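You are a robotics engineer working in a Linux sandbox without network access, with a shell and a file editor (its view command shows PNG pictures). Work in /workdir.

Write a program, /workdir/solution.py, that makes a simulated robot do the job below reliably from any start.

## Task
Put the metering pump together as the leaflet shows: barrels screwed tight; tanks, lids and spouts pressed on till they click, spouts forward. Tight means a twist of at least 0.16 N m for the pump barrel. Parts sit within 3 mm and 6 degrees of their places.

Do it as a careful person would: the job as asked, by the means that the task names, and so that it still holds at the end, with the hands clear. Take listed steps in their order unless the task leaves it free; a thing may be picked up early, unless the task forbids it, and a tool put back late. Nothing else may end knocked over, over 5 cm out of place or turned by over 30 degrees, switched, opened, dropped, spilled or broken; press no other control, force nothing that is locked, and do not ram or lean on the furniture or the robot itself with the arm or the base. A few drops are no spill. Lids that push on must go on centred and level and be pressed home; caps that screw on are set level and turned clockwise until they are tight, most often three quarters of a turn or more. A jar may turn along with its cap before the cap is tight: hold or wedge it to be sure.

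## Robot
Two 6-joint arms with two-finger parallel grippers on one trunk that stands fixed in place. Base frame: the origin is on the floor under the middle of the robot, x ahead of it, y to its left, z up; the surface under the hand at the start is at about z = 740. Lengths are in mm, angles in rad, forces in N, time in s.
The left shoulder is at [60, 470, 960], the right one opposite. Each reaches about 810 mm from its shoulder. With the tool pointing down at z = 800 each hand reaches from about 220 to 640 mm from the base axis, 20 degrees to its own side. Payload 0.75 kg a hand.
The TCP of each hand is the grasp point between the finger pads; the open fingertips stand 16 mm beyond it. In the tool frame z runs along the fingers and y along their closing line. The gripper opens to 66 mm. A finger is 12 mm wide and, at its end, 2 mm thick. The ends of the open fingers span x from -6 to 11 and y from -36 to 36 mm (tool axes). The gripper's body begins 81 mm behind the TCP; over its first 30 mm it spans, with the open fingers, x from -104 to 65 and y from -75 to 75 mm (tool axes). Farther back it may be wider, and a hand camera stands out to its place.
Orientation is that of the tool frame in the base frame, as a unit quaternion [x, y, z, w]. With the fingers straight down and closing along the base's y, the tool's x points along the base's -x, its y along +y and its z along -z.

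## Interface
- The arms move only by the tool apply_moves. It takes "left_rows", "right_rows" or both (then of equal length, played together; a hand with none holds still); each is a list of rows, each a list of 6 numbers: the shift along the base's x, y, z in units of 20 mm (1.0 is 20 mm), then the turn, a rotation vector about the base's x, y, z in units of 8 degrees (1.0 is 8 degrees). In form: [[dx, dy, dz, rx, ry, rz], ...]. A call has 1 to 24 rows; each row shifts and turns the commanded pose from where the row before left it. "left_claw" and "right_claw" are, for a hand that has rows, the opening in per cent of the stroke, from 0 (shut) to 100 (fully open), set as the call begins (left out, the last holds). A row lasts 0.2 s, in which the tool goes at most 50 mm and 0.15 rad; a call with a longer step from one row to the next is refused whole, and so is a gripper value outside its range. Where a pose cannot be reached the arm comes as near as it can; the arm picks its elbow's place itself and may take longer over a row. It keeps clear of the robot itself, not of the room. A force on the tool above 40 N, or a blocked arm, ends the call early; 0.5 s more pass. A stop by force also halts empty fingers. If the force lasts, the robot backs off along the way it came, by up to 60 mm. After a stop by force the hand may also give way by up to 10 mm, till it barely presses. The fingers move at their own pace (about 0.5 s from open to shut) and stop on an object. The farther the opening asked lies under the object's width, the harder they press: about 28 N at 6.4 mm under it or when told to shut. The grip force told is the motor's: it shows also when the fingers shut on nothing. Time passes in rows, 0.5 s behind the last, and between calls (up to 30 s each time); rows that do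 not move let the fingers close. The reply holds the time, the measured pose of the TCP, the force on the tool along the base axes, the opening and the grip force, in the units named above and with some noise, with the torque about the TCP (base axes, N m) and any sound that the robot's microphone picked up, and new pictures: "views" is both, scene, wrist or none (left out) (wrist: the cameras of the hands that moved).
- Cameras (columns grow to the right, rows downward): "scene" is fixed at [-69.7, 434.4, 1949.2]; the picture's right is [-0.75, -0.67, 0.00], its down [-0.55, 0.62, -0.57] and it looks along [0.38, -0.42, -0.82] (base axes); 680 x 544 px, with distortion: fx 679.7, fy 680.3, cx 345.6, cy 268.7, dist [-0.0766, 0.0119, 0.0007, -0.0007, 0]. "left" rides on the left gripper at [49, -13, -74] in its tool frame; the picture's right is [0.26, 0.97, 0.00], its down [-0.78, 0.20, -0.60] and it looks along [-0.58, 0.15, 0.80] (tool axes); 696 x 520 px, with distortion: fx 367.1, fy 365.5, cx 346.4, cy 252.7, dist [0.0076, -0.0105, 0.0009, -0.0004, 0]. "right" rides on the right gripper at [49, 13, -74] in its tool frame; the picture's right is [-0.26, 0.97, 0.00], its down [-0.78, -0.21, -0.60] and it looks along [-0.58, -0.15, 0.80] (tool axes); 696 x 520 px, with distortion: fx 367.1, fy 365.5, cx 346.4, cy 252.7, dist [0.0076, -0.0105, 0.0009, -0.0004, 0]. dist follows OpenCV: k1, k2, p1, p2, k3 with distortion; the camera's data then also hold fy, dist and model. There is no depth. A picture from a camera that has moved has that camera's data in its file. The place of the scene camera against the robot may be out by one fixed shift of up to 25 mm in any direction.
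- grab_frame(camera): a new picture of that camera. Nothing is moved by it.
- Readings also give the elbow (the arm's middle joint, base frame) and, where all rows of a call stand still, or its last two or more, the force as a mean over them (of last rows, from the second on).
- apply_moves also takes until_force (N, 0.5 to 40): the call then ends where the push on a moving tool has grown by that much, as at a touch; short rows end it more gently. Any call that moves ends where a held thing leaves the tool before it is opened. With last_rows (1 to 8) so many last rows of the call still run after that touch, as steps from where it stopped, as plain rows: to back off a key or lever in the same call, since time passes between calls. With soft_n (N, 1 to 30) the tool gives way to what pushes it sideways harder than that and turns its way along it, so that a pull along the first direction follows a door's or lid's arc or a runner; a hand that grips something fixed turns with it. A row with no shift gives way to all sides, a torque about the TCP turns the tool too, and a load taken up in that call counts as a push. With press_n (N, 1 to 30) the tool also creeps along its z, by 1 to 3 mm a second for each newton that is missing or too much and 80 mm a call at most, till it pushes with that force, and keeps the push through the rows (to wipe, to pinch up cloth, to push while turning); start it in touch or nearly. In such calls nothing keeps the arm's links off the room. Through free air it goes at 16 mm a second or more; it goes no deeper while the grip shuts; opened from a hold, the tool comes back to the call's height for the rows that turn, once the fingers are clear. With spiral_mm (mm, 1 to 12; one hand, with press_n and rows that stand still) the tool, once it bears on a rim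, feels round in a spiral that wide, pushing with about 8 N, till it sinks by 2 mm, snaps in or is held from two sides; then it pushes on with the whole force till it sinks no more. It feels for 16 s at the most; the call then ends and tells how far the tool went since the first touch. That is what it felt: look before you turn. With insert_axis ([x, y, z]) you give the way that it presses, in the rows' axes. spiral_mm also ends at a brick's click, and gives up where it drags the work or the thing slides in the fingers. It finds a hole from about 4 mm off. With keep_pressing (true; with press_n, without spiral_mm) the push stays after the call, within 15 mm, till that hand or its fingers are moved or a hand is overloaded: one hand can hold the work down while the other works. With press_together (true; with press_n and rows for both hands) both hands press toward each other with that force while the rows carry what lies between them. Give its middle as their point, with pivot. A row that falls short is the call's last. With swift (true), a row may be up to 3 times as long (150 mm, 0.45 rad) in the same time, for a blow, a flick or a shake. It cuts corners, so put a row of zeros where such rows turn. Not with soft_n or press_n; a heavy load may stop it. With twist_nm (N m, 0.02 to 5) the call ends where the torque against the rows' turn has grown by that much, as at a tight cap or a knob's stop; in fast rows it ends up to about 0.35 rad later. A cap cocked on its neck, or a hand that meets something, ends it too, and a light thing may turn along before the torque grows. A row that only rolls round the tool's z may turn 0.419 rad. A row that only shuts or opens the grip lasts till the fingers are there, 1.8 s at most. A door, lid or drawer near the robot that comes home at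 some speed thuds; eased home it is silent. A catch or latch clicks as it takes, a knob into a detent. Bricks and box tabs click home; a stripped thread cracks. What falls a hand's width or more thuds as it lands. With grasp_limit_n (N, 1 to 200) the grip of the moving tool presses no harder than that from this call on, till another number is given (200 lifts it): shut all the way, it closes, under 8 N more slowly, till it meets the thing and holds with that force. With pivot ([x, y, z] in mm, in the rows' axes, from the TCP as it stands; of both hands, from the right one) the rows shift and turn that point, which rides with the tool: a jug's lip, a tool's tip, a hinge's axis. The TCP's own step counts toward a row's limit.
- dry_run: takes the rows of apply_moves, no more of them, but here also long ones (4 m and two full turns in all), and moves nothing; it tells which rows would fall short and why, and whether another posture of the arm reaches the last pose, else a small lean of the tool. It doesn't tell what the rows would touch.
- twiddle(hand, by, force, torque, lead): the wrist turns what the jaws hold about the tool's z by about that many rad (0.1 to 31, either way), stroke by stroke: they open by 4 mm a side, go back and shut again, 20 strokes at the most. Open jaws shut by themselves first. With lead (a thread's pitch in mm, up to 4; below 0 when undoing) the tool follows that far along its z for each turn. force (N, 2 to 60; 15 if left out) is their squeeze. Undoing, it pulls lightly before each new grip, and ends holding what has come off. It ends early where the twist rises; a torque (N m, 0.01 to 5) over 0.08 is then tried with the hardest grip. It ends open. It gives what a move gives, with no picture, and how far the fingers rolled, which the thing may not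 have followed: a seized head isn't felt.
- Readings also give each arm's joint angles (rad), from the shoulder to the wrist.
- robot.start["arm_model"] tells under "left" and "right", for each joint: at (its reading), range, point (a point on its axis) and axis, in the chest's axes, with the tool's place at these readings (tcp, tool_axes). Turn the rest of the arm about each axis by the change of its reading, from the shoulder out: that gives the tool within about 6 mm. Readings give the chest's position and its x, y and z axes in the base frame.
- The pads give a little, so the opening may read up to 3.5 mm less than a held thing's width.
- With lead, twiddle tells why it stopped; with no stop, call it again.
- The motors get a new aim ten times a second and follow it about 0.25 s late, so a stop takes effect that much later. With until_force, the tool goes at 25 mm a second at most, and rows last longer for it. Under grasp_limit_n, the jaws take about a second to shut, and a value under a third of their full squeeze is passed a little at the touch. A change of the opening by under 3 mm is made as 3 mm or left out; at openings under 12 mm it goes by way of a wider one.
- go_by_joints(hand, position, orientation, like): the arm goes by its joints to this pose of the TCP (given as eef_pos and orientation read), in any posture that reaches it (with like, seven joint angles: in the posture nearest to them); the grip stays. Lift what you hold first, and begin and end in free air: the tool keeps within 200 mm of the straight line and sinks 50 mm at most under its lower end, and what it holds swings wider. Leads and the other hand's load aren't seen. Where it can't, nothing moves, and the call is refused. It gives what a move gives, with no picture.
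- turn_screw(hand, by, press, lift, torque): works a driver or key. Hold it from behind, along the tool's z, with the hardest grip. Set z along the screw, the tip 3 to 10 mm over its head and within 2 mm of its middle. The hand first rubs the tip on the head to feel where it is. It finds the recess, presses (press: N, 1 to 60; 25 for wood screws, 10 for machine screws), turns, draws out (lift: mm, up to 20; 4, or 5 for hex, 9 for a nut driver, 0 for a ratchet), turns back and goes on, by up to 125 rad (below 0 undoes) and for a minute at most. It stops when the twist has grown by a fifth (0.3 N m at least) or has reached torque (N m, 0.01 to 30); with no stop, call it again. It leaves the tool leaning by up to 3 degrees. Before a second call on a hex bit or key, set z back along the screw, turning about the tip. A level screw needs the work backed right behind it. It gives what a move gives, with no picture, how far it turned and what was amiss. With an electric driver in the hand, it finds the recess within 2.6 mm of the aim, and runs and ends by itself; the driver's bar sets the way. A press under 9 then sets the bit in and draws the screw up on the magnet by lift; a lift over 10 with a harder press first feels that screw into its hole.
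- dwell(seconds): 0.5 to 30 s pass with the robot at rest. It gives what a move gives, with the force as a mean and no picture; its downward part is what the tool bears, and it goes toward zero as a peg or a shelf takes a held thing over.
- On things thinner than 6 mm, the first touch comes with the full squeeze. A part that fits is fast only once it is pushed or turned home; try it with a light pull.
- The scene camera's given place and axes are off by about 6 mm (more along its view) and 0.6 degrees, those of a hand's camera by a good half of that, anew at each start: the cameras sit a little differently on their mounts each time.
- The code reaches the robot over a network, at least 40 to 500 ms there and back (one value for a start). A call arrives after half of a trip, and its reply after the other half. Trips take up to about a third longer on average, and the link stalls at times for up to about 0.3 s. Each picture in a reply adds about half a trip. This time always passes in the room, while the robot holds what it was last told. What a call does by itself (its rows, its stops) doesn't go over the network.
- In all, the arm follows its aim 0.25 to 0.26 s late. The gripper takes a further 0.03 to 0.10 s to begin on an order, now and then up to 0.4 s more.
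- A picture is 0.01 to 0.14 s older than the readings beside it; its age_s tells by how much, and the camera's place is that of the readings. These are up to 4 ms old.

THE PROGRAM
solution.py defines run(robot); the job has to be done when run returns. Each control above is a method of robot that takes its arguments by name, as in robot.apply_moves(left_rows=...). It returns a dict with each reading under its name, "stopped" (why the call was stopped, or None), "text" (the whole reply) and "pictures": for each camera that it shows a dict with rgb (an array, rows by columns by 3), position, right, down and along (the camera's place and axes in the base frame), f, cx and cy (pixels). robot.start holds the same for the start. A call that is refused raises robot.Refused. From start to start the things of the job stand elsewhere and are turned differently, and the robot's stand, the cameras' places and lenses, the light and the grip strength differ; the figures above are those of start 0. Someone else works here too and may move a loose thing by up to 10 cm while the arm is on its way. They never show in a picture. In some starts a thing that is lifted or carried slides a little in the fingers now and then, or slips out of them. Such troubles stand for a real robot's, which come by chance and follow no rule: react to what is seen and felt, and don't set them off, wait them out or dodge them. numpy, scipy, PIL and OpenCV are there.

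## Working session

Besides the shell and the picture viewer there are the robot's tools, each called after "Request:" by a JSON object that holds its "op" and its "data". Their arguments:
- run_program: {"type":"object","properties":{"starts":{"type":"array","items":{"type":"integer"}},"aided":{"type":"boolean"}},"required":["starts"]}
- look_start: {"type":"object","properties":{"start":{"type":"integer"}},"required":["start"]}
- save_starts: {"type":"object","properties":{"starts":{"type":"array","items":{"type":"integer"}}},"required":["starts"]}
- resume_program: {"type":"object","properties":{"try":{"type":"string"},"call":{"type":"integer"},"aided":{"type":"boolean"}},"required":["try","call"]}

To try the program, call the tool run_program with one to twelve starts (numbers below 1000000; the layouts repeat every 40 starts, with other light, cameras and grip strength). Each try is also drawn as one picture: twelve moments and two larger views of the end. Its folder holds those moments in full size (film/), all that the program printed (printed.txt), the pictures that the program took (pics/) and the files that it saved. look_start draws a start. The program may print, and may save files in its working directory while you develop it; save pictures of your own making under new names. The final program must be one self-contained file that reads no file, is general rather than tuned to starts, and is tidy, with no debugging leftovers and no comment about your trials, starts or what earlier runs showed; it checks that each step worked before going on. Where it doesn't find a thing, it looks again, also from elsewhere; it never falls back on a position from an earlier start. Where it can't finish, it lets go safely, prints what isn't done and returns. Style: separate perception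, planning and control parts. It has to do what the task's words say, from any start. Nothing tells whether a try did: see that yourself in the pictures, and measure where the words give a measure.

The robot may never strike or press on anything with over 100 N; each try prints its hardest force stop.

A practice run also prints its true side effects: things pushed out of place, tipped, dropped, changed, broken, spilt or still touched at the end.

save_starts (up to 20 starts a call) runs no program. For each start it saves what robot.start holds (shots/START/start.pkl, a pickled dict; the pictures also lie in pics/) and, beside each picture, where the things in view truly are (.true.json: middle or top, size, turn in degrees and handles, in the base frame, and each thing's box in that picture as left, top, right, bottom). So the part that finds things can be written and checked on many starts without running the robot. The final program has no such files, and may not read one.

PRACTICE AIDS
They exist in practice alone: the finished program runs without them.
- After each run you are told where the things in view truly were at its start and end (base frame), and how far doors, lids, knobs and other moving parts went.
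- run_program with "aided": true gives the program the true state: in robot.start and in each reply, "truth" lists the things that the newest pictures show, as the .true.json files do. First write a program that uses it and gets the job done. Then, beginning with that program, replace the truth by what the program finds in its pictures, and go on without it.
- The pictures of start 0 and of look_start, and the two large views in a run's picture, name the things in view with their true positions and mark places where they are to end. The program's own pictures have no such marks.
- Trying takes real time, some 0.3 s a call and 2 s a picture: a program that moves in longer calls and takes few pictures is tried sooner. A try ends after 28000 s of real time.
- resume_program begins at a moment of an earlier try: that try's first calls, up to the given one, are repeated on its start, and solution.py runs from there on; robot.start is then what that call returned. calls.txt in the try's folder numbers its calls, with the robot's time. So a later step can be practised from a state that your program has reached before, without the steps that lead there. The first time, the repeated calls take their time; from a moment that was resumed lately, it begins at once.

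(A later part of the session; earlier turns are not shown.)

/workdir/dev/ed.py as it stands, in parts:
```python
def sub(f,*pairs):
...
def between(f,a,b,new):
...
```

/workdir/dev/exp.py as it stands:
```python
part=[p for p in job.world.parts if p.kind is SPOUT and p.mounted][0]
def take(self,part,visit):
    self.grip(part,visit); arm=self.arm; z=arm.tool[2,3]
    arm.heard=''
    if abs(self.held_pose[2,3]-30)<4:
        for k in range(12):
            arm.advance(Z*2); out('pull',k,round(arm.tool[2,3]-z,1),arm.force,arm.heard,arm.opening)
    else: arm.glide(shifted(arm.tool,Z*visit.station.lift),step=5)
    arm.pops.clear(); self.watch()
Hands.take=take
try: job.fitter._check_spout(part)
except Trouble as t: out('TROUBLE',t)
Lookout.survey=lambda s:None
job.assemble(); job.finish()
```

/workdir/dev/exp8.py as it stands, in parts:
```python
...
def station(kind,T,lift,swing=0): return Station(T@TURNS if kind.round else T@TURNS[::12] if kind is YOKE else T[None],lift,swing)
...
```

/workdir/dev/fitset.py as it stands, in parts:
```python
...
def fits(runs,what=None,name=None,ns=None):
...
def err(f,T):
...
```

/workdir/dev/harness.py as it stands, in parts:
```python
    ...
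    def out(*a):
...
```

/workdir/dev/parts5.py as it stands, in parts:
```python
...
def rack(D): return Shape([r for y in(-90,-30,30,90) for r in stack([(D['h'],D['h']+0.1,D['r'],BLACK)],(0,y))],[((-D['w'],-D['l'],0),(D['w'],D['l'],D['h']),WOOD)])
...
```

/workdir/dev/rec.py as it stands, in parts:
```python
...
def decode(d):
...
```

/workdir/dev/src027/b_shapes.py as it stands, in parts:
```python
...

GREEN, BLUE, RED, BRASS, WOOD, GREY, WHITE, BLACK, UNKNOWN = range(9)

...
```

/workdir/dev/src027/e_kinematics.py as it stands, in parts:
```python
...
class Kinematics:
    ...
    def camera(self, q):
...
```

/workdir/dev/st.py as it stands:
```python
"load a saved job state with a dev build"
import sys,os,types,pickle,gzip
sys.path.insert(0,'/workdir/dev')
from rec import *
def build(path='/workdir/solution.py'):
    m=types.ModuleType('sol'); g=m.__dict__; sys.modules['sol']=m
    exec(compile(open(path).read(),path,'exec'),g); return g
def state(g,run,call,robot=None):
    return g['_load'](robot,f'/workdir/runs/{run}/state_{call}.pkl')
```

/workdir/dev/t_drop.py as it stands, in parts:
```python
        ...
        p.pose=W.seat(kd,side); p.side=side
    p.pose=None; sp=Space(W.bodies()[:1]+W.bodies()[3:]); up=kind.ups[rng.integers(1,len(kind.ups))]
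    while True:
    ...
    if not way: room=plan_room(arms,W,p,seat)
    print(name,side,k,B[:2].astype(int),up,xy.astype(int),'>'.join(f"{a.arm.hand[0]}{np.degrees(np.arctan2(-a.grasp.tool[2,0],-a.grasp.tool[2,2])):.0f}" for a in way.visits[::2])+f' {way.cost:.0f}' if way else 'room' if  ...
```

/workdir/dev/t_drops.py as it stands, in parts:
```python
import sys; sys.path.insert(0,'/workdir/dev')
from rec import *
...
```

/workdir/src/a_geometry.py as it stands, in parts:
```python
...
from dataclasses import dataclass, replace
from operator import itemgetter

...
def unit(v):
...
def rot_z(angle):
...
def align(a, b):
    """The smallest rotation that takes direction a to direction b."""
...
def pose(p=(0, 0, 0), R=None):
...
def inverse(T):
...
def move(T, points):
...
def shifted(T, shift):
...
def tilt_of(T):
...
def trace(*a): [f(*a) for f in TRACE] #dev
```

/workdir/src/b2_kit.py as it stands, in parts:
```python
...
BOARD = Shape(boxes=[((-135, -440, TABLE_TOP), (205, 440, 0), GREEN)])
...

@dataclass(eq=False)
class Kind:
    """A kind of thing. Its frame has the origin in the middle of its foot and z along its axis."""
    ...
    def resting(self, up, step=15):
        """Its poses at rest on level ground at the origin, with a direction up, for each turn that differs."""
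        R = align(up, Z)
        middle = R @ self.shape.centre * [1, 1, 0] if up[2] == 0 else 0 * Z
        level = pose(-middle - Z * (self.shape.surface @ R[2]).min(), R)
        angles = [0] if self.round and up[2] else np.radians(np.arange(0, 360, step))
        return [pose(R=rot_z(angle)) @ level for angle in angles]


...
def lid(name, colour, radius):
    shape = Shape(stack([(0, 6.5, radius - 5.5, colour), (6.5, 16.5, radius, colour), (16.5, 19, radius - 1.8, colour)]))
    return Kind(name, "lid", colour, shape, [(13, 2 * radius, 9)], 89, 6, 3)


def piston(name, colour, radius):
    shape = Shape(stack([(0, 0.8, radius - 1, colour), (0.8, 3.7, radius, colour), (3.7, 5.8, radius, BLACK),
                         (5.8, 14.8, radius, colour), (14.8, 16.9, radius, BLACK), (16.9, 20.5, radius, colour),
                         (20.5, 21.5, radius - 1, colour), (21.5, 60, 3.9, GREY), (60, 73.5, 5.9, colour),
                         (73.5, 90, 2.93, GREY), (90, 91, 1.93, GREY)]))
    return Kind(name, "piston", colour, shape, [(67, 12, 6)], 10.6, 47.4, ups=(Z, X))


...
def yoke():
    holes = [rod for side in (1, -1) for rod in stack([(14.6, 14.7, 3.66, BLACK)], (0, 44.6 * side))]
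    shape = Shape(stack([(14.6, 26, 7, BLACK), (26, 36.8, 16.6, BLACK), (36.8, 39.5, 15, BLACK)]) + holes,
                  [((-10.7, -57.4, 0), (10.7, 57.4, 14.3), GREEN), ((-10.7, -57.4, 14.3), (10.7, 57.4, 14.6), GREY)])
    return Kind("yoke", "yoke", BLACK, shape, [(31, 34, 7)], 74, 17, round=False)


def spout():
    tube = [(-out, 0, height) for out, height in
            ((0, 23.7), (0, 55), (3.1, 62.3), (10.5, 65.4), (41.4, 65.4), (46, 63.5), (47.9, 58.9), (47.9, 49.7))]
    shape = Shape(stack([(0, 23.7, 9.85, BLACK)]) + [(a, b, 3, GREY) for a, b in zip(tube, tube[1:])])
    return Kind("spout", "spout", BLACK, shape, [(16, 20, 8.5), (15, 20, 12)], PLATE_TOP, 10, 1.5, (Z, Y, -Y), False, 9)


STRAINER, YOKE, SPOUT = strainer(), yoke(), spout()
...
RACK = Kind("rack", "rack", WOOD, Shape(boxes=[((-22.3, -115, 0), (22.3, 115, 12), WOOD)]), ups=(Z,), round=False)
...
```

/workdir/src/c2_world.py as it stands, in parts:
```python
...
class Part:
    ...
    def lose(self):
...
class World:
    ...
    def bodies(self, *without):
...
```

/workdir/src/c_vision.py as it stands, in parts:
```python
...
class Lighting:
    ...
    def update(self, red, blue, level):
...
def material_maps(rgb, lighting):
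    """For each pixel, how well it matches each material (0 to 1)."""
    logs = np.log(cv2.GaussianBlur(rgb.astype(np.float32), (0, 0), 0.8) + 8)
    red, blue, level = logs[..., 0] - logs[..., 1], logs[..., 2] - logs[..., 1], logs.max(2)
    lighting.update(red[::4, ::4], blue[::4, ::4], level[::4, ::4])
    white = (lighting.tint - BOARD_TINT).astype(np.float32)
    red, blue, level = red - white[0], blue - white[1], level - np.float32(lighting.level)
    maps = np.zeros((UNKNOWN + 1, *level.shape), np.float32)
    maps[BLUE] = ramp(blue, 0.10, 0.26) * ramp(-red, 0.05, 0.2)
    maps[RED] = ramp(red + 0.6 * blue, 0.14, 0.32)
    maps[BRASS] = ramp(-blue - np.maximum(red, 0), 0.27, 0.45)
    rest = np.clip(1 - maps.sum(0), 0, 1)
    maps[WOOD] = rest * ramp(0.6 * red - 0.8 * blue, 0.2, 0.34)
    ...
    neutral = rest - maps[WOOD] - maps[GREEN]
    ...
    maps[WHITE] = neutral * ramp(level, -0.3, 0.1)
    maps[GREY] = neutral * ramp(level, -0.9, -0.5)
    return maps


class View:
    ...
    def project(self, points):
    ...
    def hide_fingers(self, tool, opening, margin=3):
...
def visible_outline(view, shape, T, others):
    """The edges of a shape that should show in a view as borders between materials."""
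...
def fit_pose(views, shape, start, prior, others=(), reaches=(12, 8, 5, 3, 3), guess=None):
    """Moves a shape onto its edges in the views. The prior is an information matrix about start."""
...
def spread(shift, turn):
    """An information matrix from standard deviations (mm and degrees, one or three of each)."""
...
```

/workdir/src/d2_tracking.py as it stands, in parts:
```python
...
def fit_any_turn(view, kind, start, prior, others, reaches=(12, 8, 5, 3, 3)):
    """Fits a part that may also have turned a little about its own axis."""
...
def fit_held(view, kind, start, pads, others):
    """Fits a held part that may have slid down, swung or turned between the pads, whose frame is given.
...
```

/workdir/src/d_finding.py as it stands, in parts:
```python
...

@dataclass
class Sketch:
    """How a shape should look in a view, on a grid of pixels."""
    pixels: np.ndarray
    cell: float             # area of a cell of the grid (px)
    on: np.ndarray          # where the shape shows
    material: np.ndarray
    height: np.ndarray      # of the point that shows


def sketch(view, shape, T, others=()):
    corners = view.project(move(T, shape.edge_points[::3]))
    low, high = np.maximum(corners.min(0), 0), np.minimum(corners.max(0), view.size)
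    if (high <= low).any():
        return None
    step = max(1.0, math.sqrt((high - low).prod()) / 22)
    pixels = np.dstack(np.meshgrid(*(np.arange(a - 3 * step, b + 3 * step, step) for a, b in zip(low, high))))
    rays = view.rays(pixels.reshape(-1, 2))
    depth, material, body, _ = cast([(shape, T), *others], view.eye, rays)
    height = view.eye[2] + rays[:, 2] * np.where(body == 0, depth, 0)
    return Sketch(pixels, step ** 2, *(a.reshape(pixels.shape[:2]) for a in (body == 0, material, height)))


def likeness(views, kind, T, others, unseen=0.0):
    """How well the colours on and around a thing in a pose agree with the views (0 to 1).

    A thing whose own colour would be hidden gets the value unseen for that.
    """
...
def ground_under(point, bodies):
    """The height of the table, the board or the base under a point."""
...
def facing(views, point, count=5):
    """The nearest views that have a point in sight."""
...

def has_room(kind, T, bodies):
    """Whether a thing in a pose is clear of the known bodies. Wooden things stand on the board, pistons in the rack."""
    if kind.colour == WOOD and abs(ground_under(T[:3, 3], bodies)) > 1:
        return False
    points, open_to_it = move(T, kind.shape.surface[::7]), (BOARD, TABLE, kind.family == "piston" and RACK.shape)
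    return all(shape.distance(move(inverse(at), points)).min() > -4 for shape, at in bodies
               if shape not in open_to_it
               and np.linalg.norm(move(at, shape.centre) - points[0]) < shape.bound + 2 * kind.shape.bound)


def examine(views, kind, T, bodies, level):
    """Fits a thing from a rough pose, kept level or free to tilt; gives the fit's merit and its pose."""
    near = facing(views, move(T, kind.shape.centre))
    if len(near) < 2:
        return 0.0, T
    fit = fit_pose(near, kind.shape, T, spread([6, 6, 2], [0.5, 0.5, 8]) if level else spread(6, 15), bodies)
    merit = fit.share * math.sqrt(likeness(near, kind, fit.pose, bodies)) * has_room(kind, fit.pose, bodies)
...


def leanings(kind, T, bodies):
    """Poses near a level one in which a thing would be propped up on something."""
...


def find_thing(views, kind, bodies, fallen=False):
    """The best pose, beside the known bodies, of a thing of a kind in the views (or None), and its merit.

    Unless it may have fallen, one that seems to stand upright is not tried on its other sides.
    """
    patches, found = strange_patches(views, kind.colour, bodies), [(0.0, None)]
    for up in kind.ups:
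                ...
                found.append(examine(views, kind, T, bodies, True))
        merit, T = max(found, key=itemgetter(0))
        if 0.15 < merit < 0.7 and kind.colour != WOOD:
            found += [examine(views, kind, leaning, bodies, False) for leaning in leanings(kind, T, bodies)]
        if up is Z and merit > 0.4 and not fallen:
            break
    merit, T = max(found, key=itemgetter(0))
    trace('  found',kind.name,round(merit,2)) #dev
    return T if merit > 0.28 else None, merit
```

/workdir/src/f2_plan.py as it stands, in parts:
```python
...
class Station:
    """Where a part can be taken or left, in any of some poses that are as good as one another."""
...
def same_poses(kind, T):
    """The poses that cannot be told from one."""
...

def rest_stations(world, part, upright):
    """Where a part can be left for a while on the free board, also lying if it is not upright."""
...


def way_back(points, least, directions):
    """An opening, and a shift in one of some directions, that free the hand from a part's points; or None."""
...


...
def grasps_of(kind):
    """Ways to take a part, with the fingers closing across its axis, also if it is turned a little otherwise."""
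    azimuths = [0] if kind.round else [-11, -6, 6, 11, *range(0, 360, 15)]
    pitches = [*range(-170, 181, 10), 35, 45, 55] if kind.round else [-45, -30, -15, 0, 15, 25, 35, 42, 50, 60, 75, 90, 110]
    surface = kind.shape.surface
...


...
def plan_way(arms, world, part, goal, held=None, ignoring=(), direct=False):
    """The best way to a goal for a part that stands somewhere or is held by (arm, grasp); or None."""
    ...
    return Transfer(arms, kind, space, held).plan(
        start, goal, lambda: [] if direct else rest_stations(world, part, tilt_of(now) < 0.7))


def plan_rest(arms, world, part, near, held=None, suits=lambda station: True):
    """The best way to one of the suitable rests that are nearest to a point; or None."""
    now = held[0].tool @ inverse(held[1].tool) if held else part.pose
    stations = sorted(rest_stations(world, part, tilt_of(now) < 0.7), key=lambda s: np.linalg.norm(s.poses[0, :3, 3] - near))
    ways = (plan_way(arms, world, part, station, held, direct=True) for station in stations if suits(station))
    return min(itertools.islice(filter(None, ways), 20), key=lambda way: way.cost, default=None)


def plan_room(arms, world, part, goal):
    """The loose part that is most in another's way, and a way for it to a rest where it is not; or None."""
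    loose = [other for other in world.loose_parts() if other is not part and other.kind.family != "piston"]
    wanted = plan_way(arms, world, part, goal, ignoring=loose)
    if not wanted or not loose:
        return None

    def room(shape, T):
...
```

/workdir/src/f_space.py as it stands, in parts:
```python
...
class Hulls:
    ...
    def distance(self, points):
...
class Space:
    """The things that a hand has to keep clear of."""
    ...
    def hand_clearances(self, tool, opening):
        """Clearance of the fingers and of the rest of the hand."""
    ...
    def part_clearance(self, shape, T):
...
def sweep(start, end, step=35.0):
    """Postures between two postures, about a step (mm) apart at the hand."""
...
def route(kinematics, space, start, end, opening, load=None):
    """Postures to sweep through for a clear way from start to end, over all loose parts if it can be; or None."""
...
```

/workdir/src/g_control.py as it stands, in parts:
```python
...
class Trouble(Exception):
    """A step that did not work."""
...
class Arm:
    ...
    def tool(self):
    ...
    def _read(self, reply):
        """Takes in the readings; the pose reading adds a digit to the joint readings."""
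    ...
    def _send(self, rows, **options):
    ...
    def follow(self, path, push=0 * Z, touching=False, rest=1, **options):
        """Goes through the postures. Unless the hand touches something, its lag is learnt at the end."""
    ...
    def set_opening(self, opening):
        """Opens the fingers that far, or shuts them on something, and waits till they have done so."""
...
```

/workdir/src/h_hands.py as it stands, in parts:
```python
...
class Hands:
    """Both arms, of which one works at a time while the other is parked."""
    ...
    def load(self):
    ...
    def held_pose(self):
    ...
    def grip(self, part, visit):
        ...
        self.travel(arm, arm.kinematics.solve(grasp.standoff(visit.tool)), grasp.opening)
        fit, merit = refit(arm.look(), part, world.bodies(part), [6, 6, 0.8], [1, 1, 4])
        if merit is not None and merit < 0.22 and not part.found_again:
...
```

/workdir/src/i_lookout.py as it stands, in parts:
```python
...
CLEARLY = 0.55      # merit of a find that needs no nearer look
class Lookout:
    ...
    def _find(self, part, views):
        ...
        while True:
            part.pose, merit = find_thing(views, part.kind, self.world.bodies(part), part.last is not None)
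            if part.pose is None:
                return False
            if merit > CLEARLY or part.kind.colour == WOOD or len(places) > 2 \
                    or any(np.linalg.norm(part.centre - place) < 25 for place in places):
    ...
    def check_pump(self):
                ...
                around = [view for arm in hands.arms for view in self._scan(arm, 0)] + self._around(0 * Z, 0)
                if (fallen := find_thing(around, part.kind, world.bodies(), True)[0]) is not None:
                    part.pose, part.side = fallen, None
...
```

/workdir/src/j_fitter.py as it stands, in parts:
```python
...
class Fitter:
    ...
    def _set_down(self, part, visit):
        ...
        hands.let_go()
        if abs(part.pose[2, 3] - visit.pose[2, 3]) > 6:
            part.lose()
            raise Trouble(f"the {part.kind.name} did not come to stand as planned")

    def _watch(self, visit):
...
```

```bash
cd /workdir; rm dev/exp.py; cat > /tmp/e2.py <<'E'
import sys; sys.path.insert(0,'/workdir/dev')
from ed import *
sub('b2_kit.py',('''        R = align(up, Z)
        middle = R @ self.shape.centre * [1, 1, 0] if up[2] == 0 else 0 * Z
''','''        R, on_end = align(unit(np.array(up)), Z), abs(up[2]) > 0.999
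        middle = 0 * Z if on_end else R @ self.shape.centre * [1, 1, 0]
'''),("[0] if self.round and up[2] else","[0] if self.round and on_end else"),
('''    return Kind(name, "lid", colour, shape, [(13, 2 * radius, 9)], 89, 6, 3)''',
 '''    return Kind(name, "lid", colour, shape, [(13, 2 * radius, 9), (10, 2 * radius, 12)], 89, 6, 3)'''),
("[(67, 12, 6)], 10.6, 47.4, ups=(Z, X))","[(67, 12, 6), (67, 12, 12.5), (66, 12, 15.5)], 10.6, 47.4,\n                ups=(Z, (1, 0, (5.9 - radius) / 52)))"),
('''[(31, 34, 7)], 74, 17, round=False)''','''[(31, 34, 7), (29.5, 34, 12)], 74, 17,
                ups=(Z, (1, 0, 0.22), -Z), round=False)'''),
('''PLATE_TOP, 10, 1.5, (Z, Y, -Y), False, 9)''','''PLATE_TOP, 10, 1.5,
                ups=(Z, (0.09, 1, -0.09), (0.09, -1, -0.09)), round=False, play=9)'''))
sub('d_finding.py',('''def examine(views, kind, T, bodies, level):
    """Fits a thing from a rough pose, kept level or free to tilt; gives the fit's merit and its pose."""
''','''def examine(views, kind, T, bodies, level):
    """Fits a thing from a rough pose, on level ground or free to tilt; gives the fit's merit and its pose."""
'''),("spread([6, 6, 2], [0.5, 0.5, 8]) if level","spread([6, 6, 2], [rocking(T), rocking(T), 8]) if level"),
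('''def examine(''','''def rocking(T):
    """How far (degrees) a thing on level ground may tilt otherwise than thought."""
    return 0.7 if abs(T[2, 2]) > 0.98 else 4.0


def examine('''))
sub('h_hands.py',("[6, 6, 0.8], [1, 1, 4])","[6, 6, 0.8], [rocking(part.pose), rocking(part.pose), 4])"))
between('f2_plan.py','def rest_stations(','def way_back(','''def rest_stations(world, part, ups):
    """Where a part can be left for a while on the free board, with one of some directions up."""
    kind, space, spots = part.kind, Space(world.bodies(part)), []
    for up in ups:
        if up is Z:
            step, attitudes = (48, kind.resting(Z, 30)) if kind is SPOUT else (32, kind.resting(Z, 20)[:9])
            spots += itertools.product(range(-117, 180, step), range(-288, 289, step), attitudes)
        else:
            spots += itertools.product(range(-70, 150, 70), range(-315, 316, 70), kind.resting(up, 30))
    poses = (shifted(attitude, [x, y, 0]) for x, y, attitude in spots)
    return [Station(same_poses(kind, T), 20, cost=2 + (tilt_of(T) > 1 or kind.family == "piston")) for T in poses
            if (np.abs(move(T, kind.shape.surface)[:, :2] - [35, 0]) < [160, 430]).all()
            and space.part_clearance(kind.shape, shifted(T, Z * 19)) > 13.5]


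def steady_ups(kind, T):
    """A part may be left upright and, if it is not upright now, on its nearest side."""
    side = max((up for up in kind.ups if abs(up[2]) < 0.5), key=lambda up: T[2, :3] @ up)
    return [Z] if tilt_of(T) < 0.7 else [Z, side]


''')
sub('f2_plan.py',("rest_stations(world, part, tilt_of(now) < 0.7))\n","rest_stations(world, part, steady_ups(kind, now)))\n"),
("42, 50, 60, 75, 90, 110]","42, 50, 60, 75, 90, 110, 125]"))
between('f2_plan.py','def plan_rest(','def plan_room(','''def plan_rest(arms, world, part, near, held=None, suits=lambda station: True):
    """The best way to one of the suitable rests that are nearest to a point; or None.

    A held part that cannot be brought to a steady pose is put down as it hangs.
    """
    now = held[0].tool @ inverse(held[1].tool) if held else part.pose
    for ups in [steady_ups(part.kind, now)] + [[now[2, :3]]] * bool(held):
        stations = sorted(rest_stations(world, part, ups), key=lambda station: np.linalg.norm(station.poses[0, :3, 3] - near))
        ways = (plan_way(arms, world, part, station, held, direct=True) for station in stations if suits(station))
        if found := list(itertools.islice(filter(None, ways), 20)):
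            return min(found, key=lambda way: way.cost)
    return None


''')
sub('j_fitter.py',('''        if abs(part.pose[2, 3] - visit.pose[2, 3]) > 6:
            part.lose()
            raise Trouble(f"the {part.kind.name} did not come to stand as planned")
''','''        if tilt_of(part.pose) > 0.1 or abs(part.pose[2, 3] - visit.pose[2, 3]) > 6:
            part.lose()     # it may have rolled or tipped over
'''))
E
python /tmp/e2.py; cd dev; sed -i 's/up=kind.ups\[rng.integers(1,len(kind.ups))\]/up=kind.ups[rng.integers(1,len(kind.ups))]/; s/B\[:2\].astype(int),up,xy/B[:2].astype(int),np.round(up,1),xy/' t_drop.py
(OMP_NUM_THREADS=1 timeout 550 python -u t_drop.py 1 blue_piston,red_piston,blue_lid,red_lid,yoke 4 > /tmp/d1.log 2>&1 &); OMP_NUM_THREADS=1 timeout 550 python -u t_drop.py 2 spout 14 > /tmp/d2.log 2>&1; cat /tmp/d1.log /tmp/d2.log
```

```text
blue_piston 1 18 [ 435 -100] [ 1.   0.  -0.1] [174 140] FAIL 6s
red_piston -1 32 [435 100] [ 1.  0. -0.] [ 135 -214] r110>r55 13 4s
blue_lid 1 21 [485   0] [1. 0. 0.] [112 250] l50 3 0s
red_lid -1 32 [435 100] [1. 0. 0.] [ 123 -184] r60 3 0s
yoke 0 18 [ 435 -100] [-0. -0. -1.] [  1 156] FAIL 16s
blue_piston 1 20 [485 -50] [ 1.   0.  -0.1] [111 178] l130>l55 16 6s
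red_piston -1 19 [435 100] [ 1.  0. -0.] [ 183 -369] r100>r55 12 6s
blue_lid 1 3 [485  50] [-0. -0. -1.] [ 45 177] l140>l45 14 3s
red_lid -1 29 [485 -50] [1. 0. 0.] [ 180 -244] r70 3 0s
yoke 0 4 [435 100] [1.  0.  0.2] [119 271] l60 3 0s
blue_piston 1 30 [485  50] [ 1.   0.  -0.1] [-112  248] l80 7 4s
red_piston -1 34 [435 -50] [ 1.  0. -0.] [ 143 -266] r70 4 0s
blue_lid 1 10 [ 435 -100] [1. 0. 0.] [112 141] l80 5 1s
red_lid -1 32 [435 100] [1. 0. 0.] [ 122 -153] r110>r50 9 2s
yoke 0 22 [535 -50] [-0. -0. -1.] [146 345] FAIL 9s
blue_piston 1 12 [435  50] [ 1.   0.  -0.1] [-36 160] l80 6 2s
red_piston -1 27 [435 100] [ 1.  0. -0.] [ 128 -369] r90 8 3s
blue_lid 1 35 [435 100] [1. 0. 0.] [153 284] l60 3 0s
red_lid -1 10 [ 435 -100] [1. 0. 0.] [ 117 -159] r-80 4 0s
yoke 0 33 [485   0] [1.  0.  0.2] [135 146] l60 4 0s
spout 1 33 [485   0] [ 0.1  1.  -0.1] [131 125] l110>l50>l35 25 8s
spout -1 24 [385 150] [ 0.1 -1.  -0.1] [-107  176] l90>l-45>l35 25 21s
spout -1 8 [585 -50] [ 0.1 -1.  -0.1] [-77 221] l90>l60>l50 23 9s
spout 1 26 [435 100] [ 0.1  1.  -0.1] [179 291] l-45>l35 15 8s
spout 1 15 [435 -50] [ 0.1  1.  -0.1] [-16 243] l-45>l35 17 5s
spout -1 35 [435 100] [ 0.1 -1.  -0.1] [166 231] l-45>l-30 14 4s
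spout 1 22 [535 -50] [ 0.1 -1.  -0.1] [-92 156] l50>l35 11 4s
spout -1 35 [435 100] [ 0.1  1.  -0.1] [ 77 213] l90>l-45>l35 24 11s
spout -1 23 [485  50] [ 0.1 -1.  -0.1] [146 222] l75>l50>l35 21 13s
spout -1 35 [435 100] [ 0.1  1.  -0.1] [ 31 293] l90>l-45>r35 24 21s
spout -1 25 [ 435 -100] [ 0.1  1.  -0.1] [ 96 227] l90>r-45>r35 24 14s
spout -1 10 [ 435 -100] [ 0.1 -1.  -0.1] [ -3 372] l-45>l42 14 6s
spout -1 23 [485  50] [ 0.1 -1.  -0.1] [-63 148] l50>l35 12 8s
spout -1 19 [435 100] [ 0.1  1.  -0.1] [-93 226] l-45>r35 13 7s
```

```bash
cd /workdir/dev; cat > /tmp/q.py <<'E'
import sys; sys.path.insert(0,'/workdir/dev')
from t_plan import *
import collections
G=grasps_of(YOKE); print(len(G))
T=shifted(YOKE.resting(-Z)[0],[50,250,0]); sp=Space([(BOARD,pose())])
for g in G:
    p=np.degrees(np.arccos(-g.tool[2,2]))
    if p>100:
        print(round(p),g.pads[2],np.round(g.tool[:3,2],2),np.round(g.tool[:3,0],2),np.round(sp.hand_clearances(T@g.tool,g.opening),1),g.opening)
E
python /tmp/q.py | head -40
```

```text
648
110 7.0 [0.   0.94 0.34] [ 0.    0.34 -0.94] [-2.2 -5.2] 48.0
125 7.0 [0.   0.82 0.57] [ 0.    0.57 -0.82] [-0.1 -7.7] 48.0
110 7.0 [-0.   -0.94  0.34] [-0.   -0.34 -0.94] [-2.2 -1.7] 48.0
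125 7.0 [-0.   -0.82  0.57] [-0.   -0.57 -0.82] [-0.1  2.7] 48.0
110 12.0 [0.   0.94 0.34] [ 0.    0.34 -0.94] [  1.  -10.3] 48.0
125 12.0 [0.   0.82 0.57] [ 0.    0.57 -0.82] [ 4.3 -6.5] 48.0
110 12.0 [-0.   -0.94  0.34] [-0.   -0.34 -0.94] [1.  1.5] 48.0
125 12.0 [-0.   -0.82  0.57] [-0.   -0.57 -0.82] [4.3 7.1] 48.0
```

```bash
cd /workdir; cat >> dev/harness.py <<'E'
if os.path.exists('/workdir/dev/sabotage.txt'):
    _travel,_dropped,_P=Hands.travel,set(),eval(open('/workdir/dev/sabotage.txt').read())
    def _sab(self,arm,posture,opening=None):
        global _rng
        if '_rng' not in globals(): _rng=np.random.default_rng(int(abs(arm.robot.start['left_eef_pos'][0]*1000))+_P.get('seed',0))
        p=self.part
        if p and p not in _dropped and tilt_of(self.held_pose)<0.2:
            _dropped.add(p)
            if _rng.random()<_P.get(p.kind.family,0):
                way=route(arm.kinematics,Space(self.world.bodies()),arm.q,posture,arm.opening,self.load)
                if way:
                    arm.follow(sweep(arm.q,way[0])); trace('TEST DROP',p.kind.name,self.held_pose[:3,3]); o=arm.opening
                    arm.set_opening(min(o+9,66)); arm.set_opening(0); arm._send([[0.0]*6]*10)
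        return _travel(self,arm,posture,opening)
    Hands.travel=_sab
E
python dev/build.py dev; cat >> dev/st.py <<'E'
def views_of(g,job,run,ns,off=0):
    C=load(f'/workdir/runs/{run}/calls.pkl'); out=[]
    for n in ns:
        d=C[n-off][2]
        for h,p in decode(d)['pictures'].items():
            if h=='scene': continue
            arm=job.hands.arms[h=='right']; arm._read(d); v=g['View'](p,arm.kinematics.camera(arm.q),arm.lighting); v.hide_fingers(arm.tool,arm.opening); v.truth=d.get('truth'); out.append(v)
    return out
E
cd dev; ls ../runs/028_start2/state*; cat > /tmp/q.py <<'E'
import sys,time; sys.path.insert(0,'/workdir/dev')
from st import *
g=build(); g['TRACE'].append(lambda *a: a[0] in ('     try','  found') and print(*a) if a[0]=='  found' or a[3]>0.3 else 0)
for run,st,ns,off in (('028_start2',956,range(957,966),739),('028_start2',956,range(966,974),739),('028_start2',853,range(854,864),739),('027_start15',711,range(712,721),0)):
    job=state(g,run,st); vs=views_of(g,job,run,ns,off); print('====',run,st,len(vs),[(np.array(t['centre'])-pickle.load(open(f'/workdir/runs/{run}/B.pkl','rb')),t['tilt']) for t in vs[-1].truth if t['name']=='spout'])
    t0=time.time(); T,m=g['find_thing'](vs,g['SPOUT'],job.world.bodies(),True); print(g['move'](T,g['SPOUT'].shape.centre),T[2,:3],np.degrees(g['tilt_of'](T)),time.time()-t0)
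E
OMP_NUM_THREADS=1 python /tmp/q.py
```

```text
../runs/028_start2/state_1000.pkl
../runs/028_start2/state_1001.pkl
../runs/028_start2/state_1002.pkl
../runs/028_start2/state_1003.pkl
../runs/028_start2/state_1004.pkl
../runs/028_start2/state_1005.pkl
../runs/028_start2/state_1006.pkl
../runs/028_start2/state_1007.pkl
../runs/028_start2/state_1008.pkl
../runs/028_start2/state_1009.pkl
../runs/028_start2/state_1010.pkl
../runs/028_start2/state_1011.pkl
../runs/028_start2/state_1012.pkl
../runs/028_start2/state_1013.pkl
../runs/028_start2/state_1014.pkl
../runs/028_start2/state_1015.pkl
../runs/028_start2/state_1016.pkl
../runs/028_start2/state_746.pkl
../runs/028_start2/state_774.pkl
../runs/028_start2/state_810.pkl
../runs/028_start2/state_824.pkl
../runs/028_start2/state_838.pkl
../runs/028_start2/state_852.pkl
../runs/028_start2/state_853.pkl
../runs/028_start2/state_883.pkl
../runs/028_start2/state_897.pkl
../runs/028_start2/state_911.pkl
../runs/028_start2/state_912.pkl
../runs/028_start2/state_934.pkl
../runs/028_start2/state_948.pkl
../runs/028_start2/state_956.pkl
../runs/028_start2/state_977.pkl
../runs/028_start2/state_982.pkl
../runs/028_start2/state_999.pkl
==== 028_start2 956 4 [(array([ -90., -120.,   11.]), 101), (array([-89., -21.,  65.]), 0)]Traceback (most recent call last):
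  File "/tmp/q.py", line 6, in <module>
    t0=time.time(); T,m=g['find_thing'](vs,g['SPOUT'],job.world.bodies(),True); print(g['move'](T,g['SPOUT'].shape.centre),T[2,:3],np.degrees(g['tilt_of'](T)),time.time()-t0)
                        ~~~~~~~~~~~~~~~^^^^^^^^^^^^^^^^^^^^^^^^^^^^^^^^^^^^^^^
  File "/workdir/solution.py", line 894, in find_thing
    trace('   ranked',len(patches),len(ranked)) #dev
    ~~~~~^^^^^^^^^^^^^^^^^^^^^^^^^^^^^^^^^^^^^^
  File "/workdir/solution.py", line 107, in trace
    def trace(*a): [f(*a) for f in TRACE] #dev
                    ~^^^^
  File "/tmp/q.py", line 3, in <lambda>
    g=build(); g['TRACE'].append(lambda *a: a[0] in ('     try','  found') and print(*a) if a[0]=='  found' or a[3]>0.3 else 0)
                                                                                                               ~^^^
IndexError: tuple index out of range
```

```bash
cd /workdir/dev; sed -i "3s/.*/g=build(); g['TRACE'].append(lambda *a: (a[0]=='  found' or a[0]=='     try' and a[3]>0.3) and print(*a))/" /tmp/q.py; OMP_NUM_THREADS=1 python /tmp/q.py
```

```text
==== 028_start2 956 4 [(array([ -90., -120.,   11.]), 101), (array([-89., -21.,  65.]), 0)]
     try spout 0.55 0.44 [ -71.7  -155.11   13.17] 97
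     try spout 0.55 0.44 [ -71.69 -155.14   13.15] 96
     try spout 0.56 0.46 [ -72.65 -155.37   14.42] 105
     try spout 0.6 0.47 [ -72.04 -155.03   13.98] 100
     try spout 0.59 0.46 [ -72.06 -155.07   14.26] 100
     try spout 0.59 0.47 [ -72.1  -155.06   14.24] 100
     try spout 0.55 0.44 [ -72.37 -155.49   14.45] 104
     try spout 0.56 0.45 [ -71.42 -155.25   12.99] 96
     try spout 0.59 0.46 [ -71.92 -155.13   14.37] 101
     try spout 0.57 0.47 [ -72.73 -155.42   14.91] 105
     try spout 0.45 0.35 [ -71.47 -155.27   12.67] 94
     try spout 0.48 0.37 [ -71.31 -155.31   13.09] 97
     try spout 0.49 0.39 [ -71.72 -155.88   13.65] 101
     try spout 0.45 0.36 [ -71.55 -155.87   13.51] 100
     try spout 0.56 0.46 [ -72.65 -155.37   14.42] 105
     try spout 0.6 0.47 [ -72.04 -155.03   13.98] 100
     try spout 0.59 0.46 [ -72.06 -155.07   14.26] 100
     try spout 0.59 0.47 [ -72.1  -155.06   14.24] 100
     try spout 0.55 0.44 [ -72.37 -155.49   14.45] 104
     try spout 0.56 0.45 [ -71.42 -155.25   12.99] 96
     try spout 0.59 0.46 [ -71.92 -155.13   14.37] 101
     try spout 0.57 0.47 [ -72.73 -155.42   14.91] 105
  found spout 0.42
[ -91.41 -120.62    9.85] [-0.03  0.99 -0.11] 96.59977376691738 7.499610662460327
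==== 028_start2 956 4 [(array([ -90., -120.,   11.]), 101), (array([-89., -21.,  65.]), 0)]
     try spout 0.4 0.34 [ -71.94 -155.33   12.82] 97
     try spout 0.39 0.33 [ -71.82 -155.35   12.86] 96
     try spout 0.42 0.36 [ -71.64 -155.66   14.65] 103
     try spout 0.43 0.36 [ -72.17 -155.33   13.52] 102
     try spout 0.43 0.36 [ -71.68 -155.74   15.21] 104
     try spout 0.44 0.37 [ -71.64 -155.74   15.15] 104
     try spout 0.4 0.33 [ -72.   -155.6    13.94] 102
     try spout 0.45 0.37 [ -72.02 -155.44   13.55] 101
     try spout 0.44 0.37 [ -71.8  -155.7    15.21] 104
     try spout 0.41 0.33 [ -71.56 -155.15   13.47] 98
     try spout 0.41 0.33 [ -71.54 -155.15   13.5 ] 98
     try spout 0.42 0.34 [ -71.71 -155.71   13.2 ] 98
     try spout 0.43 0.35 [ -71.77 -155.74   13.38] 99
     try spout 0.5 0.41 [ -71.67 -155.89   14.15] 102
     try spout 0.44 0.35 [ -71.73 -155.87   14.35] 103
     try spout 0.54 0.46 [ -72.71 -155.62   15.34] 108
     try spout 0.56 0.48 [ -72.74 -155.66   15.43] 108
     try spout 0.47 0.37 [ -71.66 -155.79   13.77] 100
     try spout 0.4 0.31 [ -71.72 -155.16   13.22] 96
     try spout 0.47 0.38 [ -72.48 -155.73   15.42] 108
  found spout 0.4
[-109.94 -154.24    1.18] [ 0.17 -0.93 -0.32] 108.45779707106414 7.726304054260254
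==== 028_start2 853 4 [(array([ 50., 304.,   7.]), 90), (array([-89., -21.,  65.]), 0)]
     try spout 0.46 0.35 [ 78.51 275.97  10.86] 94
     try spout 0.52 0.41 [ 78.6  275.94  10.79] 93
     try spout 0.54 0.44 [ 78.44 276.09  11.37] 95
     try spout 0.5 0.42 [ 78.29 276.17  11.44] 95
     try spout 0.49 0.41 [ 78.24 276.21  11.48] 95
     try spout 0.53 0.44 [ 78.43 276.1   11.38] 95
     try spout 0.51 0.43 [ 78.36 276.15  10.87] 94
     try spout 0.51 0.42 [ 78.39 276.09  10.99] 94
     try spout 0.5 0.42 [ 78.22 276.24  11.66] 96
     try spout 0.53 0.44 [ 78.42 276.01  11.4 ] 95
     try spout 0.53 0.44 [ 78.51 276.02  10.94] 95
     try spout 0.52 0.43 [ 78.25 276.6   10.82] 93
     try spout 0.53 0.44 [ 78.37 276.11  11.74] 96
     try spout 0.53 0.44 [ 78.39 275.99  11.45] 95
  found spout 0.42
[ 51.01 304.44   5.63] [ 0.13 -0.99 -0.09] 95.30734096343546 4.44936990737915
==== 027_start15 711 4 [(array([-69., 408.,  35.]), 0), (array([154., 254.,   7.]), 90)]
     try spout 0.41 0.34 [142.05 221.94  -4.06] 28
     try spout 0.41 0.34 [142.23 221.9   -4.23] 28
     try spout 0.4 0.33 [141.51 221.74  -3.77] 30
     try spout 0.38 0.31 [143.33 220.23  -2.99] 26
     try spout 0.65 0.54 [134.9  218.02  10.06] 91
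     try spout 0.67 0.57 [134.83 217.9   10.14] 91
     try spout 0.67 0.57 [134.85 217.91  10.11] 91
     try spout 0.66 0.55 [134.86 217.97  10.09] 91
     try spout 0.66 0.57 [134.93 217.85   9.46] 89
     try spout 0.67 0.57 [134.9  217.89   9.75] 90
     try spout 0.67 0.58 [134.93 217.88   9.52] 89
     try spout 0.65 0.56 [134.95 217.85   9.41] 89
     try spout 0.66 0.56 [134.94 217.79   9.35] 89
     try spout 0.61 0.54 [135.   218.27   9.84] 92
     try spout 0.67 0.58 [134.97 217.8    9.23] 89
     try spout 0.6 0.5 [134.95 218.9   10.44] 95
     try spout 0.62 0.51 [135.06 218.79  10.28] 95
     try spout 0.6 0.49 [134.98 218.87  10.39] 95
     try spout 0.6 0.5 [134.96 218.9   10.42] 95
     try spout 0.66 0.57 [134.93 217.85   9.46] 89
     try spout 0.67 0.57 [134.9  217.89   9.75] 90
     try spout 0.67 0.58 [134.93 217.88   9.52] 89
     try spout 0.65 0.56 [134.95 217.85   9.41] 89
     try spout 0.66 0.56 [134.94 217.79   9.35] 89
     try spout 0.61 0.54 [135.   218.27   9.84] 92
     try spout 0.67 0.58 [134.97 217.8    9.23] 89
  found spout 0.54
[174.67 218.46   8.18] [ 0.07  1.   -0.01] 90.7474485899961 6.609290838241577
```

```bash
cd /workdir/dev; cat > /tmp/q2.py <<'E'
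import sys,time; sys.path.insert(0,'/workdir/dev')
from st import *
g=build(); globals().update({k:v for k,v in g.items() if k[0]!='_' and k not in('run','load')})
rows=[]
for run,st,ns,off in (('028_start2',956,range(966,974),739),('027_start15',711,range(712,721),0)):
    job=state(g,run,st); vs=views_of(g,job,run,ns,off); B=job.world.bodies()
    T,m=find_thing(vs,SPOUT,B,True)
    f=fit_pose(vs,SPOUT.shape,T@pose(R=rot_z(np.pi)),spread(3,10),B); f0=fit_pose(vs,SPOUT.shape,T,spread(3,10),B)
    print(f0.share,f0.found,f0.expected,likeness(vs,SPOUT,f0.pose,B),'|',f.share,f.found,f.expected,likeness(vs,SPOUT,f.pose,B),move(f.pose,SPOUT.shape.centre))
    ims=[]
    for v in vs:
        c=v.project(move(T,[0,0,35])).astype(int); im=cv2.resize(np.ascontiguousarray(v.rgb[:,:,::-1]),None,fx=2,fy=2)
        for P,col in((T,(0,0,255)),(f.pose,(0,255,255))):
            for p in visible_outline(v,SPOUT.shape,P,B).pixels[::2]: cv2.circle(im,tuple(np.rint(p*2).astype(int).tolist()),1,col,-1)
        ims.append(cv2.getRectSubPix(im,(340,340),tuple((c*2).tolist())))
    rows.append(np.hstack(ims))
cv2.imwrite('/tmp/m.png',np.vstack(rows))
E
OMP_NUM_THREADS=1 python /tmp/q2.py
```

```text
0.560771295938374 142.31417977820266 253.78292506940704 0.7248410263616482 | 0.4517406899594232 219.9262709523877 486.8418449800088 0.6957914142665251 [ -90.69 -121.01   10.69]
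0.6655363006219028 137.4461597197857 206.51940336139546 0.7321650595451924 | 0.6134763731348697 185.79142965779914 302.8501793938751 0.7056186371172234 [155.52 252.68   7.32]
```

View /tmp/m.png

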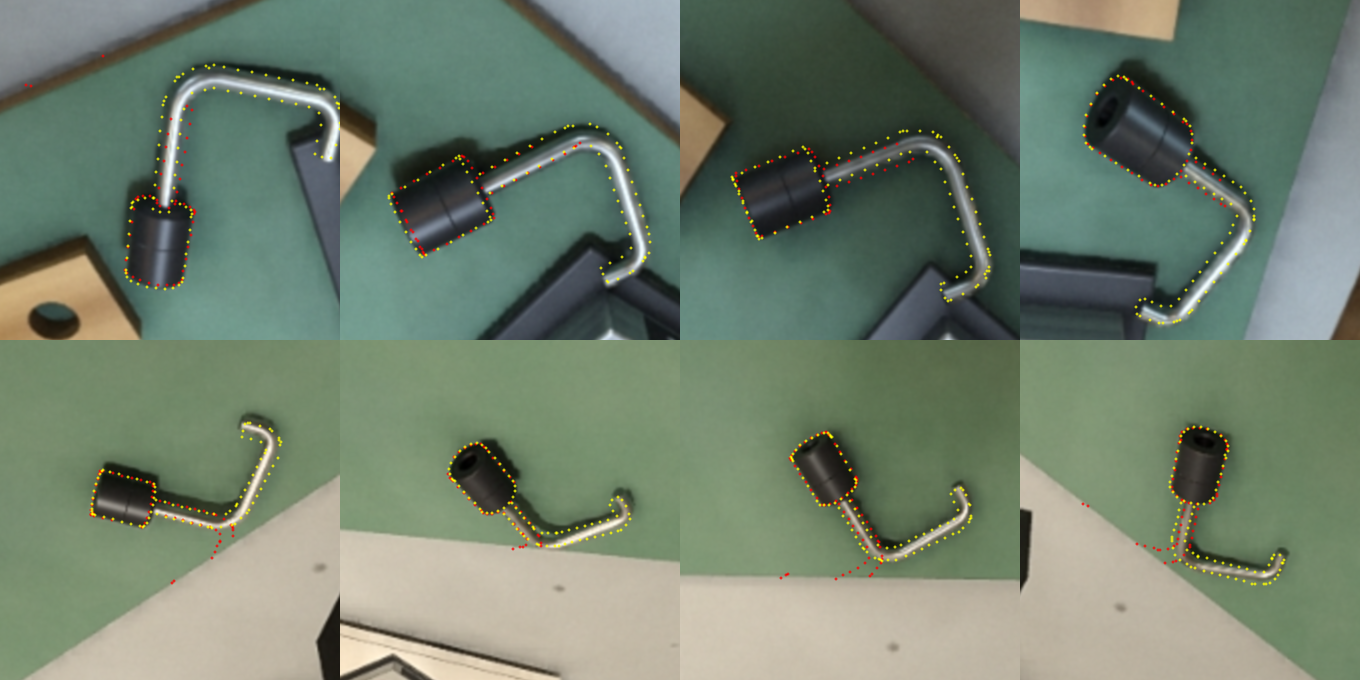

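```bash
cd /workdir/dev; cat t_held.py; cat > /tmp/e3.py <<'E'
import sys; sys.path.insert(0,'/workdir/dev')
from ed import *
between('d_finding.py','def has_room(','def rocking(','''def has_room(kind, T, bodies):
    """Whether a thing in a pose is clear of the known bodies. Wooden things stand on the board, pistons in the rack."""
    if kind.colour == WOOD and abs(ground_under(T[:3, 3], bodies)) > 1:
        return False
    points = move(T, kind.shape.surface[::7])
    return all(shape.distance(move(inverse(at), points)).min() > -4.5 for shape, at in bodies
               if not (shape is RACK.shape and kind.family == "piston")
               and np.linalg.norm(move(at, shape.centre) - points[0]) < shape.bound + 2 * kind.shape.bound)


''')
between('d_finding.py','def examine(','def leanings(','''@dataclass
class Find:
    merit: float = 0.0
    evidence: float = 0.0       # also counts how much outline there is, which differs with the way a thing lies
    pose: np.ndarray = None


def examine(views, kind, T, bodies, level):
    """Fits a thing from a rough pose, on level ground or free to tilt."""
    near = facing(views, T[:3, 3])
    if len(near) < 2:
        return Find()
    fit = fit_pose(near, kind.shape, T, spread([6, 6, 2], [rocking(T), rocking(T), 8]) if level else spread(6, 15), bodies)
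    merit = fit.share * math.sqrt(likeness(near, kind, fit.pose, bodies)) * has_room(kind, fit.pose, bodies)
    trace('     try',kind.name,round(fit.share,2),round(merit,2),fit.pose[:3,3],round(np.degrees(tilt_of(fit.pose))),round(fit.found)) #dev
    merit *= (1 if level else 0.88) * (0.95 if T[2, 2] < 0.5 else 1)
    return Find(merit, merit * math.sqrt(fit.found), fit.pose)


def best_find(finds):
    """The find with the most evidence at the place of the one with the most merit."""
    top = max(finds, key=attrgetter("merit"))
    return max((find for find in finds if find.merit and np.linalg.norm((find.pose - top.pose)[:3, 3]) < 15),
               key=attrgetter("evidence"), default=top)


''')
sub('a_geometry.py',("import itemgetter","import attrgetter, itemgetter"))
sub('d_finding.py',("bodies), [(0.0, None)]","bodies), [Find()]"),('''        merit, T = max(found, key=itemgetter(0))
        if 0.15 < merit < 0.7 and kind.colour != WOOD:
            found += [examine(views, kind, leaning, bodies, False) for leaning in leanings(kind, T, bodies)]
        if up is Z and merit > 0.4 and not fallen:
            break
    merit, T = max(found, key=itemgetter(0))
    trace('  found',kind.name,round(merit,2)) #dev
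    return T if merit > 0.28 else None, merit
''','''        best = best_find(found)
        if 0.15 < best.merit < 0.7 and kind.colour != WOOD and best in found[-len(tried):]:
            found += [examine(views, kind, leaning, bodies, False) for leaning in leanings(kind, best.pose, bodies)]
        if up is Z and best.merit > 0.4 and not fallen:
            break
    best = best_find(found)
    trace('  found',kind.name,round(best.merit,2)) #dev
    return best if best.merit > 0.28 else Find()
'''),('''    """The best pose, beside the known bodies, of a thing of a kind in the views (or None), and its merit.
''','''    """The best find, beside the known bodies, of a thing of a kind in the views; it has no pose if there is none.
'''),("@dataclass\nclass Find:","@dataclass(eq=False)\nclass Find:"))
sub('i_lookout.py',('''            part.pose, merit = find_thing(views, part.kind, self.world.bodies(part), part.last is not None)
''','''            find = find_thing(views, part.kind, self.world.bodies(part), part.last is not None)
            part.pose = find.pose
'''),("if merit > CLEARLY","if find.merit > CLEARLY"),("True)[0]) is not None","True).pose) is not None"))
E
python /tmp/e3.py; python build.py dev; sed -i "s/a\[3\]>0.3) and/a[3]>0.93) and/; s/T,m=g\['find_thing'\](vs,g\['SPOUT'\],job.world.bodies(),True)/T=g['find_thing'](vs,g['SPOUT'],job.world.bodies(),True).pose/" /tmp/q.py; OMP_NUM_THREADS=1 python /tmp/q.py
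```

```text
from fitset import *
from mont import mont
last=[]; TRACE.append(lambda *a:last.append(a))
runs=sys.argv[1].split(','); name=sys.argv[2]; ns=[int(a) for a in sys.argv[3:]]; ims=[]
for f in fits(['027_start'+r for r in runs],'held',name,ns):
    t0=time.time(); fit,moved=fit_held(f['view'],f['kind'],f['start'],f['pads'],f['others']); a=last[-1]
    print(f['run'][9:],f['n'],f['name'],f"old {f['share']:.2f}",int(f['moved']),err(f,f['got']).round(1),'| new',a[1],a[2],a[5],a[6],int(moved),err(f,fit.pose).round(1),f'{time.time()-t0:.1f}s',flush=True)
    if ns: ims.append(draw(f,f['got'],fit.pose))
if ims: mont(ims,'/tmp/m.png',min(len(ims),3),False,0.75)
==== 028_start2 956 4 [(array([ -90., -120.,   11.]), 101), (array([-89., -21.,  65.]), 0)]
  found spout 0.42
[ -91.41 -120.62    9.85] [-0.03  0.99 -0.11] 96.5997737669323 4.404684066772461
==== 028_start2 956 4 [(array([ -90., -120.,   11.]), 101), (array([-89., -21.,  65.]), 0)]
  found spout 0.31
[ -89.29 -119.76    9.36] [-0.11  0.97 -0.19] 101.01403971205409 4.271769046783447
==== 028_start2 853 4 [(array([ 50., 304.,   7.]), 90), (array([-89., -21.,  65.]), 0)]
  found spout 0.42
[ 51.01 304.44   5.63] [ 0.13 -0.99 -0.09] 95.30734096343546 3.359483242034912
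==== 027_start15 711 4 [(array([-69., 408.,  35.]), 0), (array([154., 254.,   7.]), 90)]
  found spout 0.47
[153.31 252.82   5.52] [ 0.22 -0.98  0.01] 89.65467346847396 3.7340385913848877
```

```bash
cd /workdir/dev; cp -r ../src /tmp/src_before_steel; cat > t_held2.py <<'E'
"summary of held/standing errors for spouts"
from fitset import *
E=[];M=0
for f in fits(['027_start'+r for r in '0 10 13 20 8 2'.split()],None,'spout'):
    if f['what']=='standing':
        fit=fit_any_turn(f['view'],SPOUT,f['start'],spread([1.5,1.5,0.8],1.2),f['others'])
    elif f['what']=='held':
        fit,m=fit_held(f['view'],f['kind'],f['start'],f['pads'],f['others']); M+=m
    else: continue
    e=err(f,fit.pose); E.append(np.r_[np.linalg.norm(e[:3]),e[3:],fit.share,f['what']=='held'])
E=np.array(E); E=E[np.isfinite(E).all(1)]
for h in (0,1):
    e=E[E[:,4]==h]; print(h,len(e),'moved',M,'median',np.median(np.abs(e),0),'yaw top',np.sort(np.abs(e[:,2]))[::-1][:8],'tilt top',np.sort(np.abs(e[:,1]))[::-1][:5])
E
OMP_NUM_THREADS=1 python t_held2.py > /tmp/before.log & sleep 3
cat > /tmp/e4.py <<'E'
import sys; sys.path.insert(0,'/workdir/dev')
from ed import *
sub('b_shapes.py',("GREY, WHITE, BLACK, UNKNOWN = range(9)","GREY, WHITE, BLACK, UNKNOWN, STEEL = range(10)"))
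sub('b2_kit.py',("(a, b, 3, GREY)","(a, b, 3, STEEL)"))
sub('c_vision.py',("np.zeros((UNKNOWN + 1,","np.zeros((STEEL + 1,"),("    return maps\n","    maps[STEEL] = maps[GREY]\n    return maps\n"))
E
python /tmp/e4.py; python build.py dev; OMP_NUM_THREADS=1 python t_held2.py; wait; cat /tmp/before.log; OMP_NUM_THREADS=1 python t_post.py | cut -c1-120
```

```text
0 21 moved 13 median [1.47 0.58 0.41 0.56 0.  ] yaw top [2.1  1.93 1.93 1.24 1.03 0.94 0.63 0.59] tilt top [1.03 0.96 0.91 0.82 0.79]
1 50 moved 13 median [1.28 0.41 0.27 0.61 1.  ] yaw top [2.18 1.69 1.42 1.21 0.84 0.79 0.75 0.75] tilt top [4.87 1.87 1.37 1.31 1.3 ]
0 21 moved 13 median [1.49 0.6  0.44 0.53 0.  ] yaw top [2.19 1.95 1.37 1.25 1.06 0.78 0.62 0.61] tilt top [1.03 0.93 0.93 0.9  0.82]
1 50 moved 13 median [1.21 0.42 0.3  0.6  1.  ] yaw top [19.15  2.24  1.87  1.58  1.21  0.84  0.76  0.73] tilt top [10.93  7.14  4.89  1.74  1.3 ]
start0 true    0.0   -0.3 (104) next  178.5 (73) |   -0.4 (151) next   -6.1 (90) | 2.1s
start0 true    1.0    1.5 (117) next -140.5 (79) |    1.5 (139) next    7.1 (86) | 2.0s
start10 true    1.0    0.7 (112) next   -4.2 (64) |    0.7 (142) next   10.9 (81) | 2.1s
start10 true    0.0    0.1 (122) next   -4.5 (67) |    0.1 (132) next   -5.2 (80) | 2.1s
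start13 true   -1.0   -0.5 (102) next    3.2 (89) |   -0.5 (145) next    3.2 (111) | 2.2s
start13 true    0.0    0.1 (104) next   -3.0 (78) |    0.1 (118) next   -3.0 (93) | 2.2s
start15 true    0.0    0.2 (107) next   -3.7 (74) |    0.2 (169) next   -3.6 (100) | 2.2s
start15 true  186.0 -174.7 (126) next -178.7 (92) | -174.6 (154) next -179.0 (98) | 2.1s
start2 true   -8.0   -7.4 (118) next  143.1 (77) |   -7.5 (154) next  -11.1 (98) | 2.2s
start2 true    1.0    0.6 (106) next   -4.1 (71) |    0.6 (128) next   -4.1 (86) | 2.1s
start20 true   -2.0   -2.5 (123) next    5.8 (74) |   -2.6 (156) next    5.8 (88) | 2.2s
start20 true    0.0   -0.2 (97) next   -3.9 (78) |   -0.3 (119) next   -4.0 (94) | 2.2s
```

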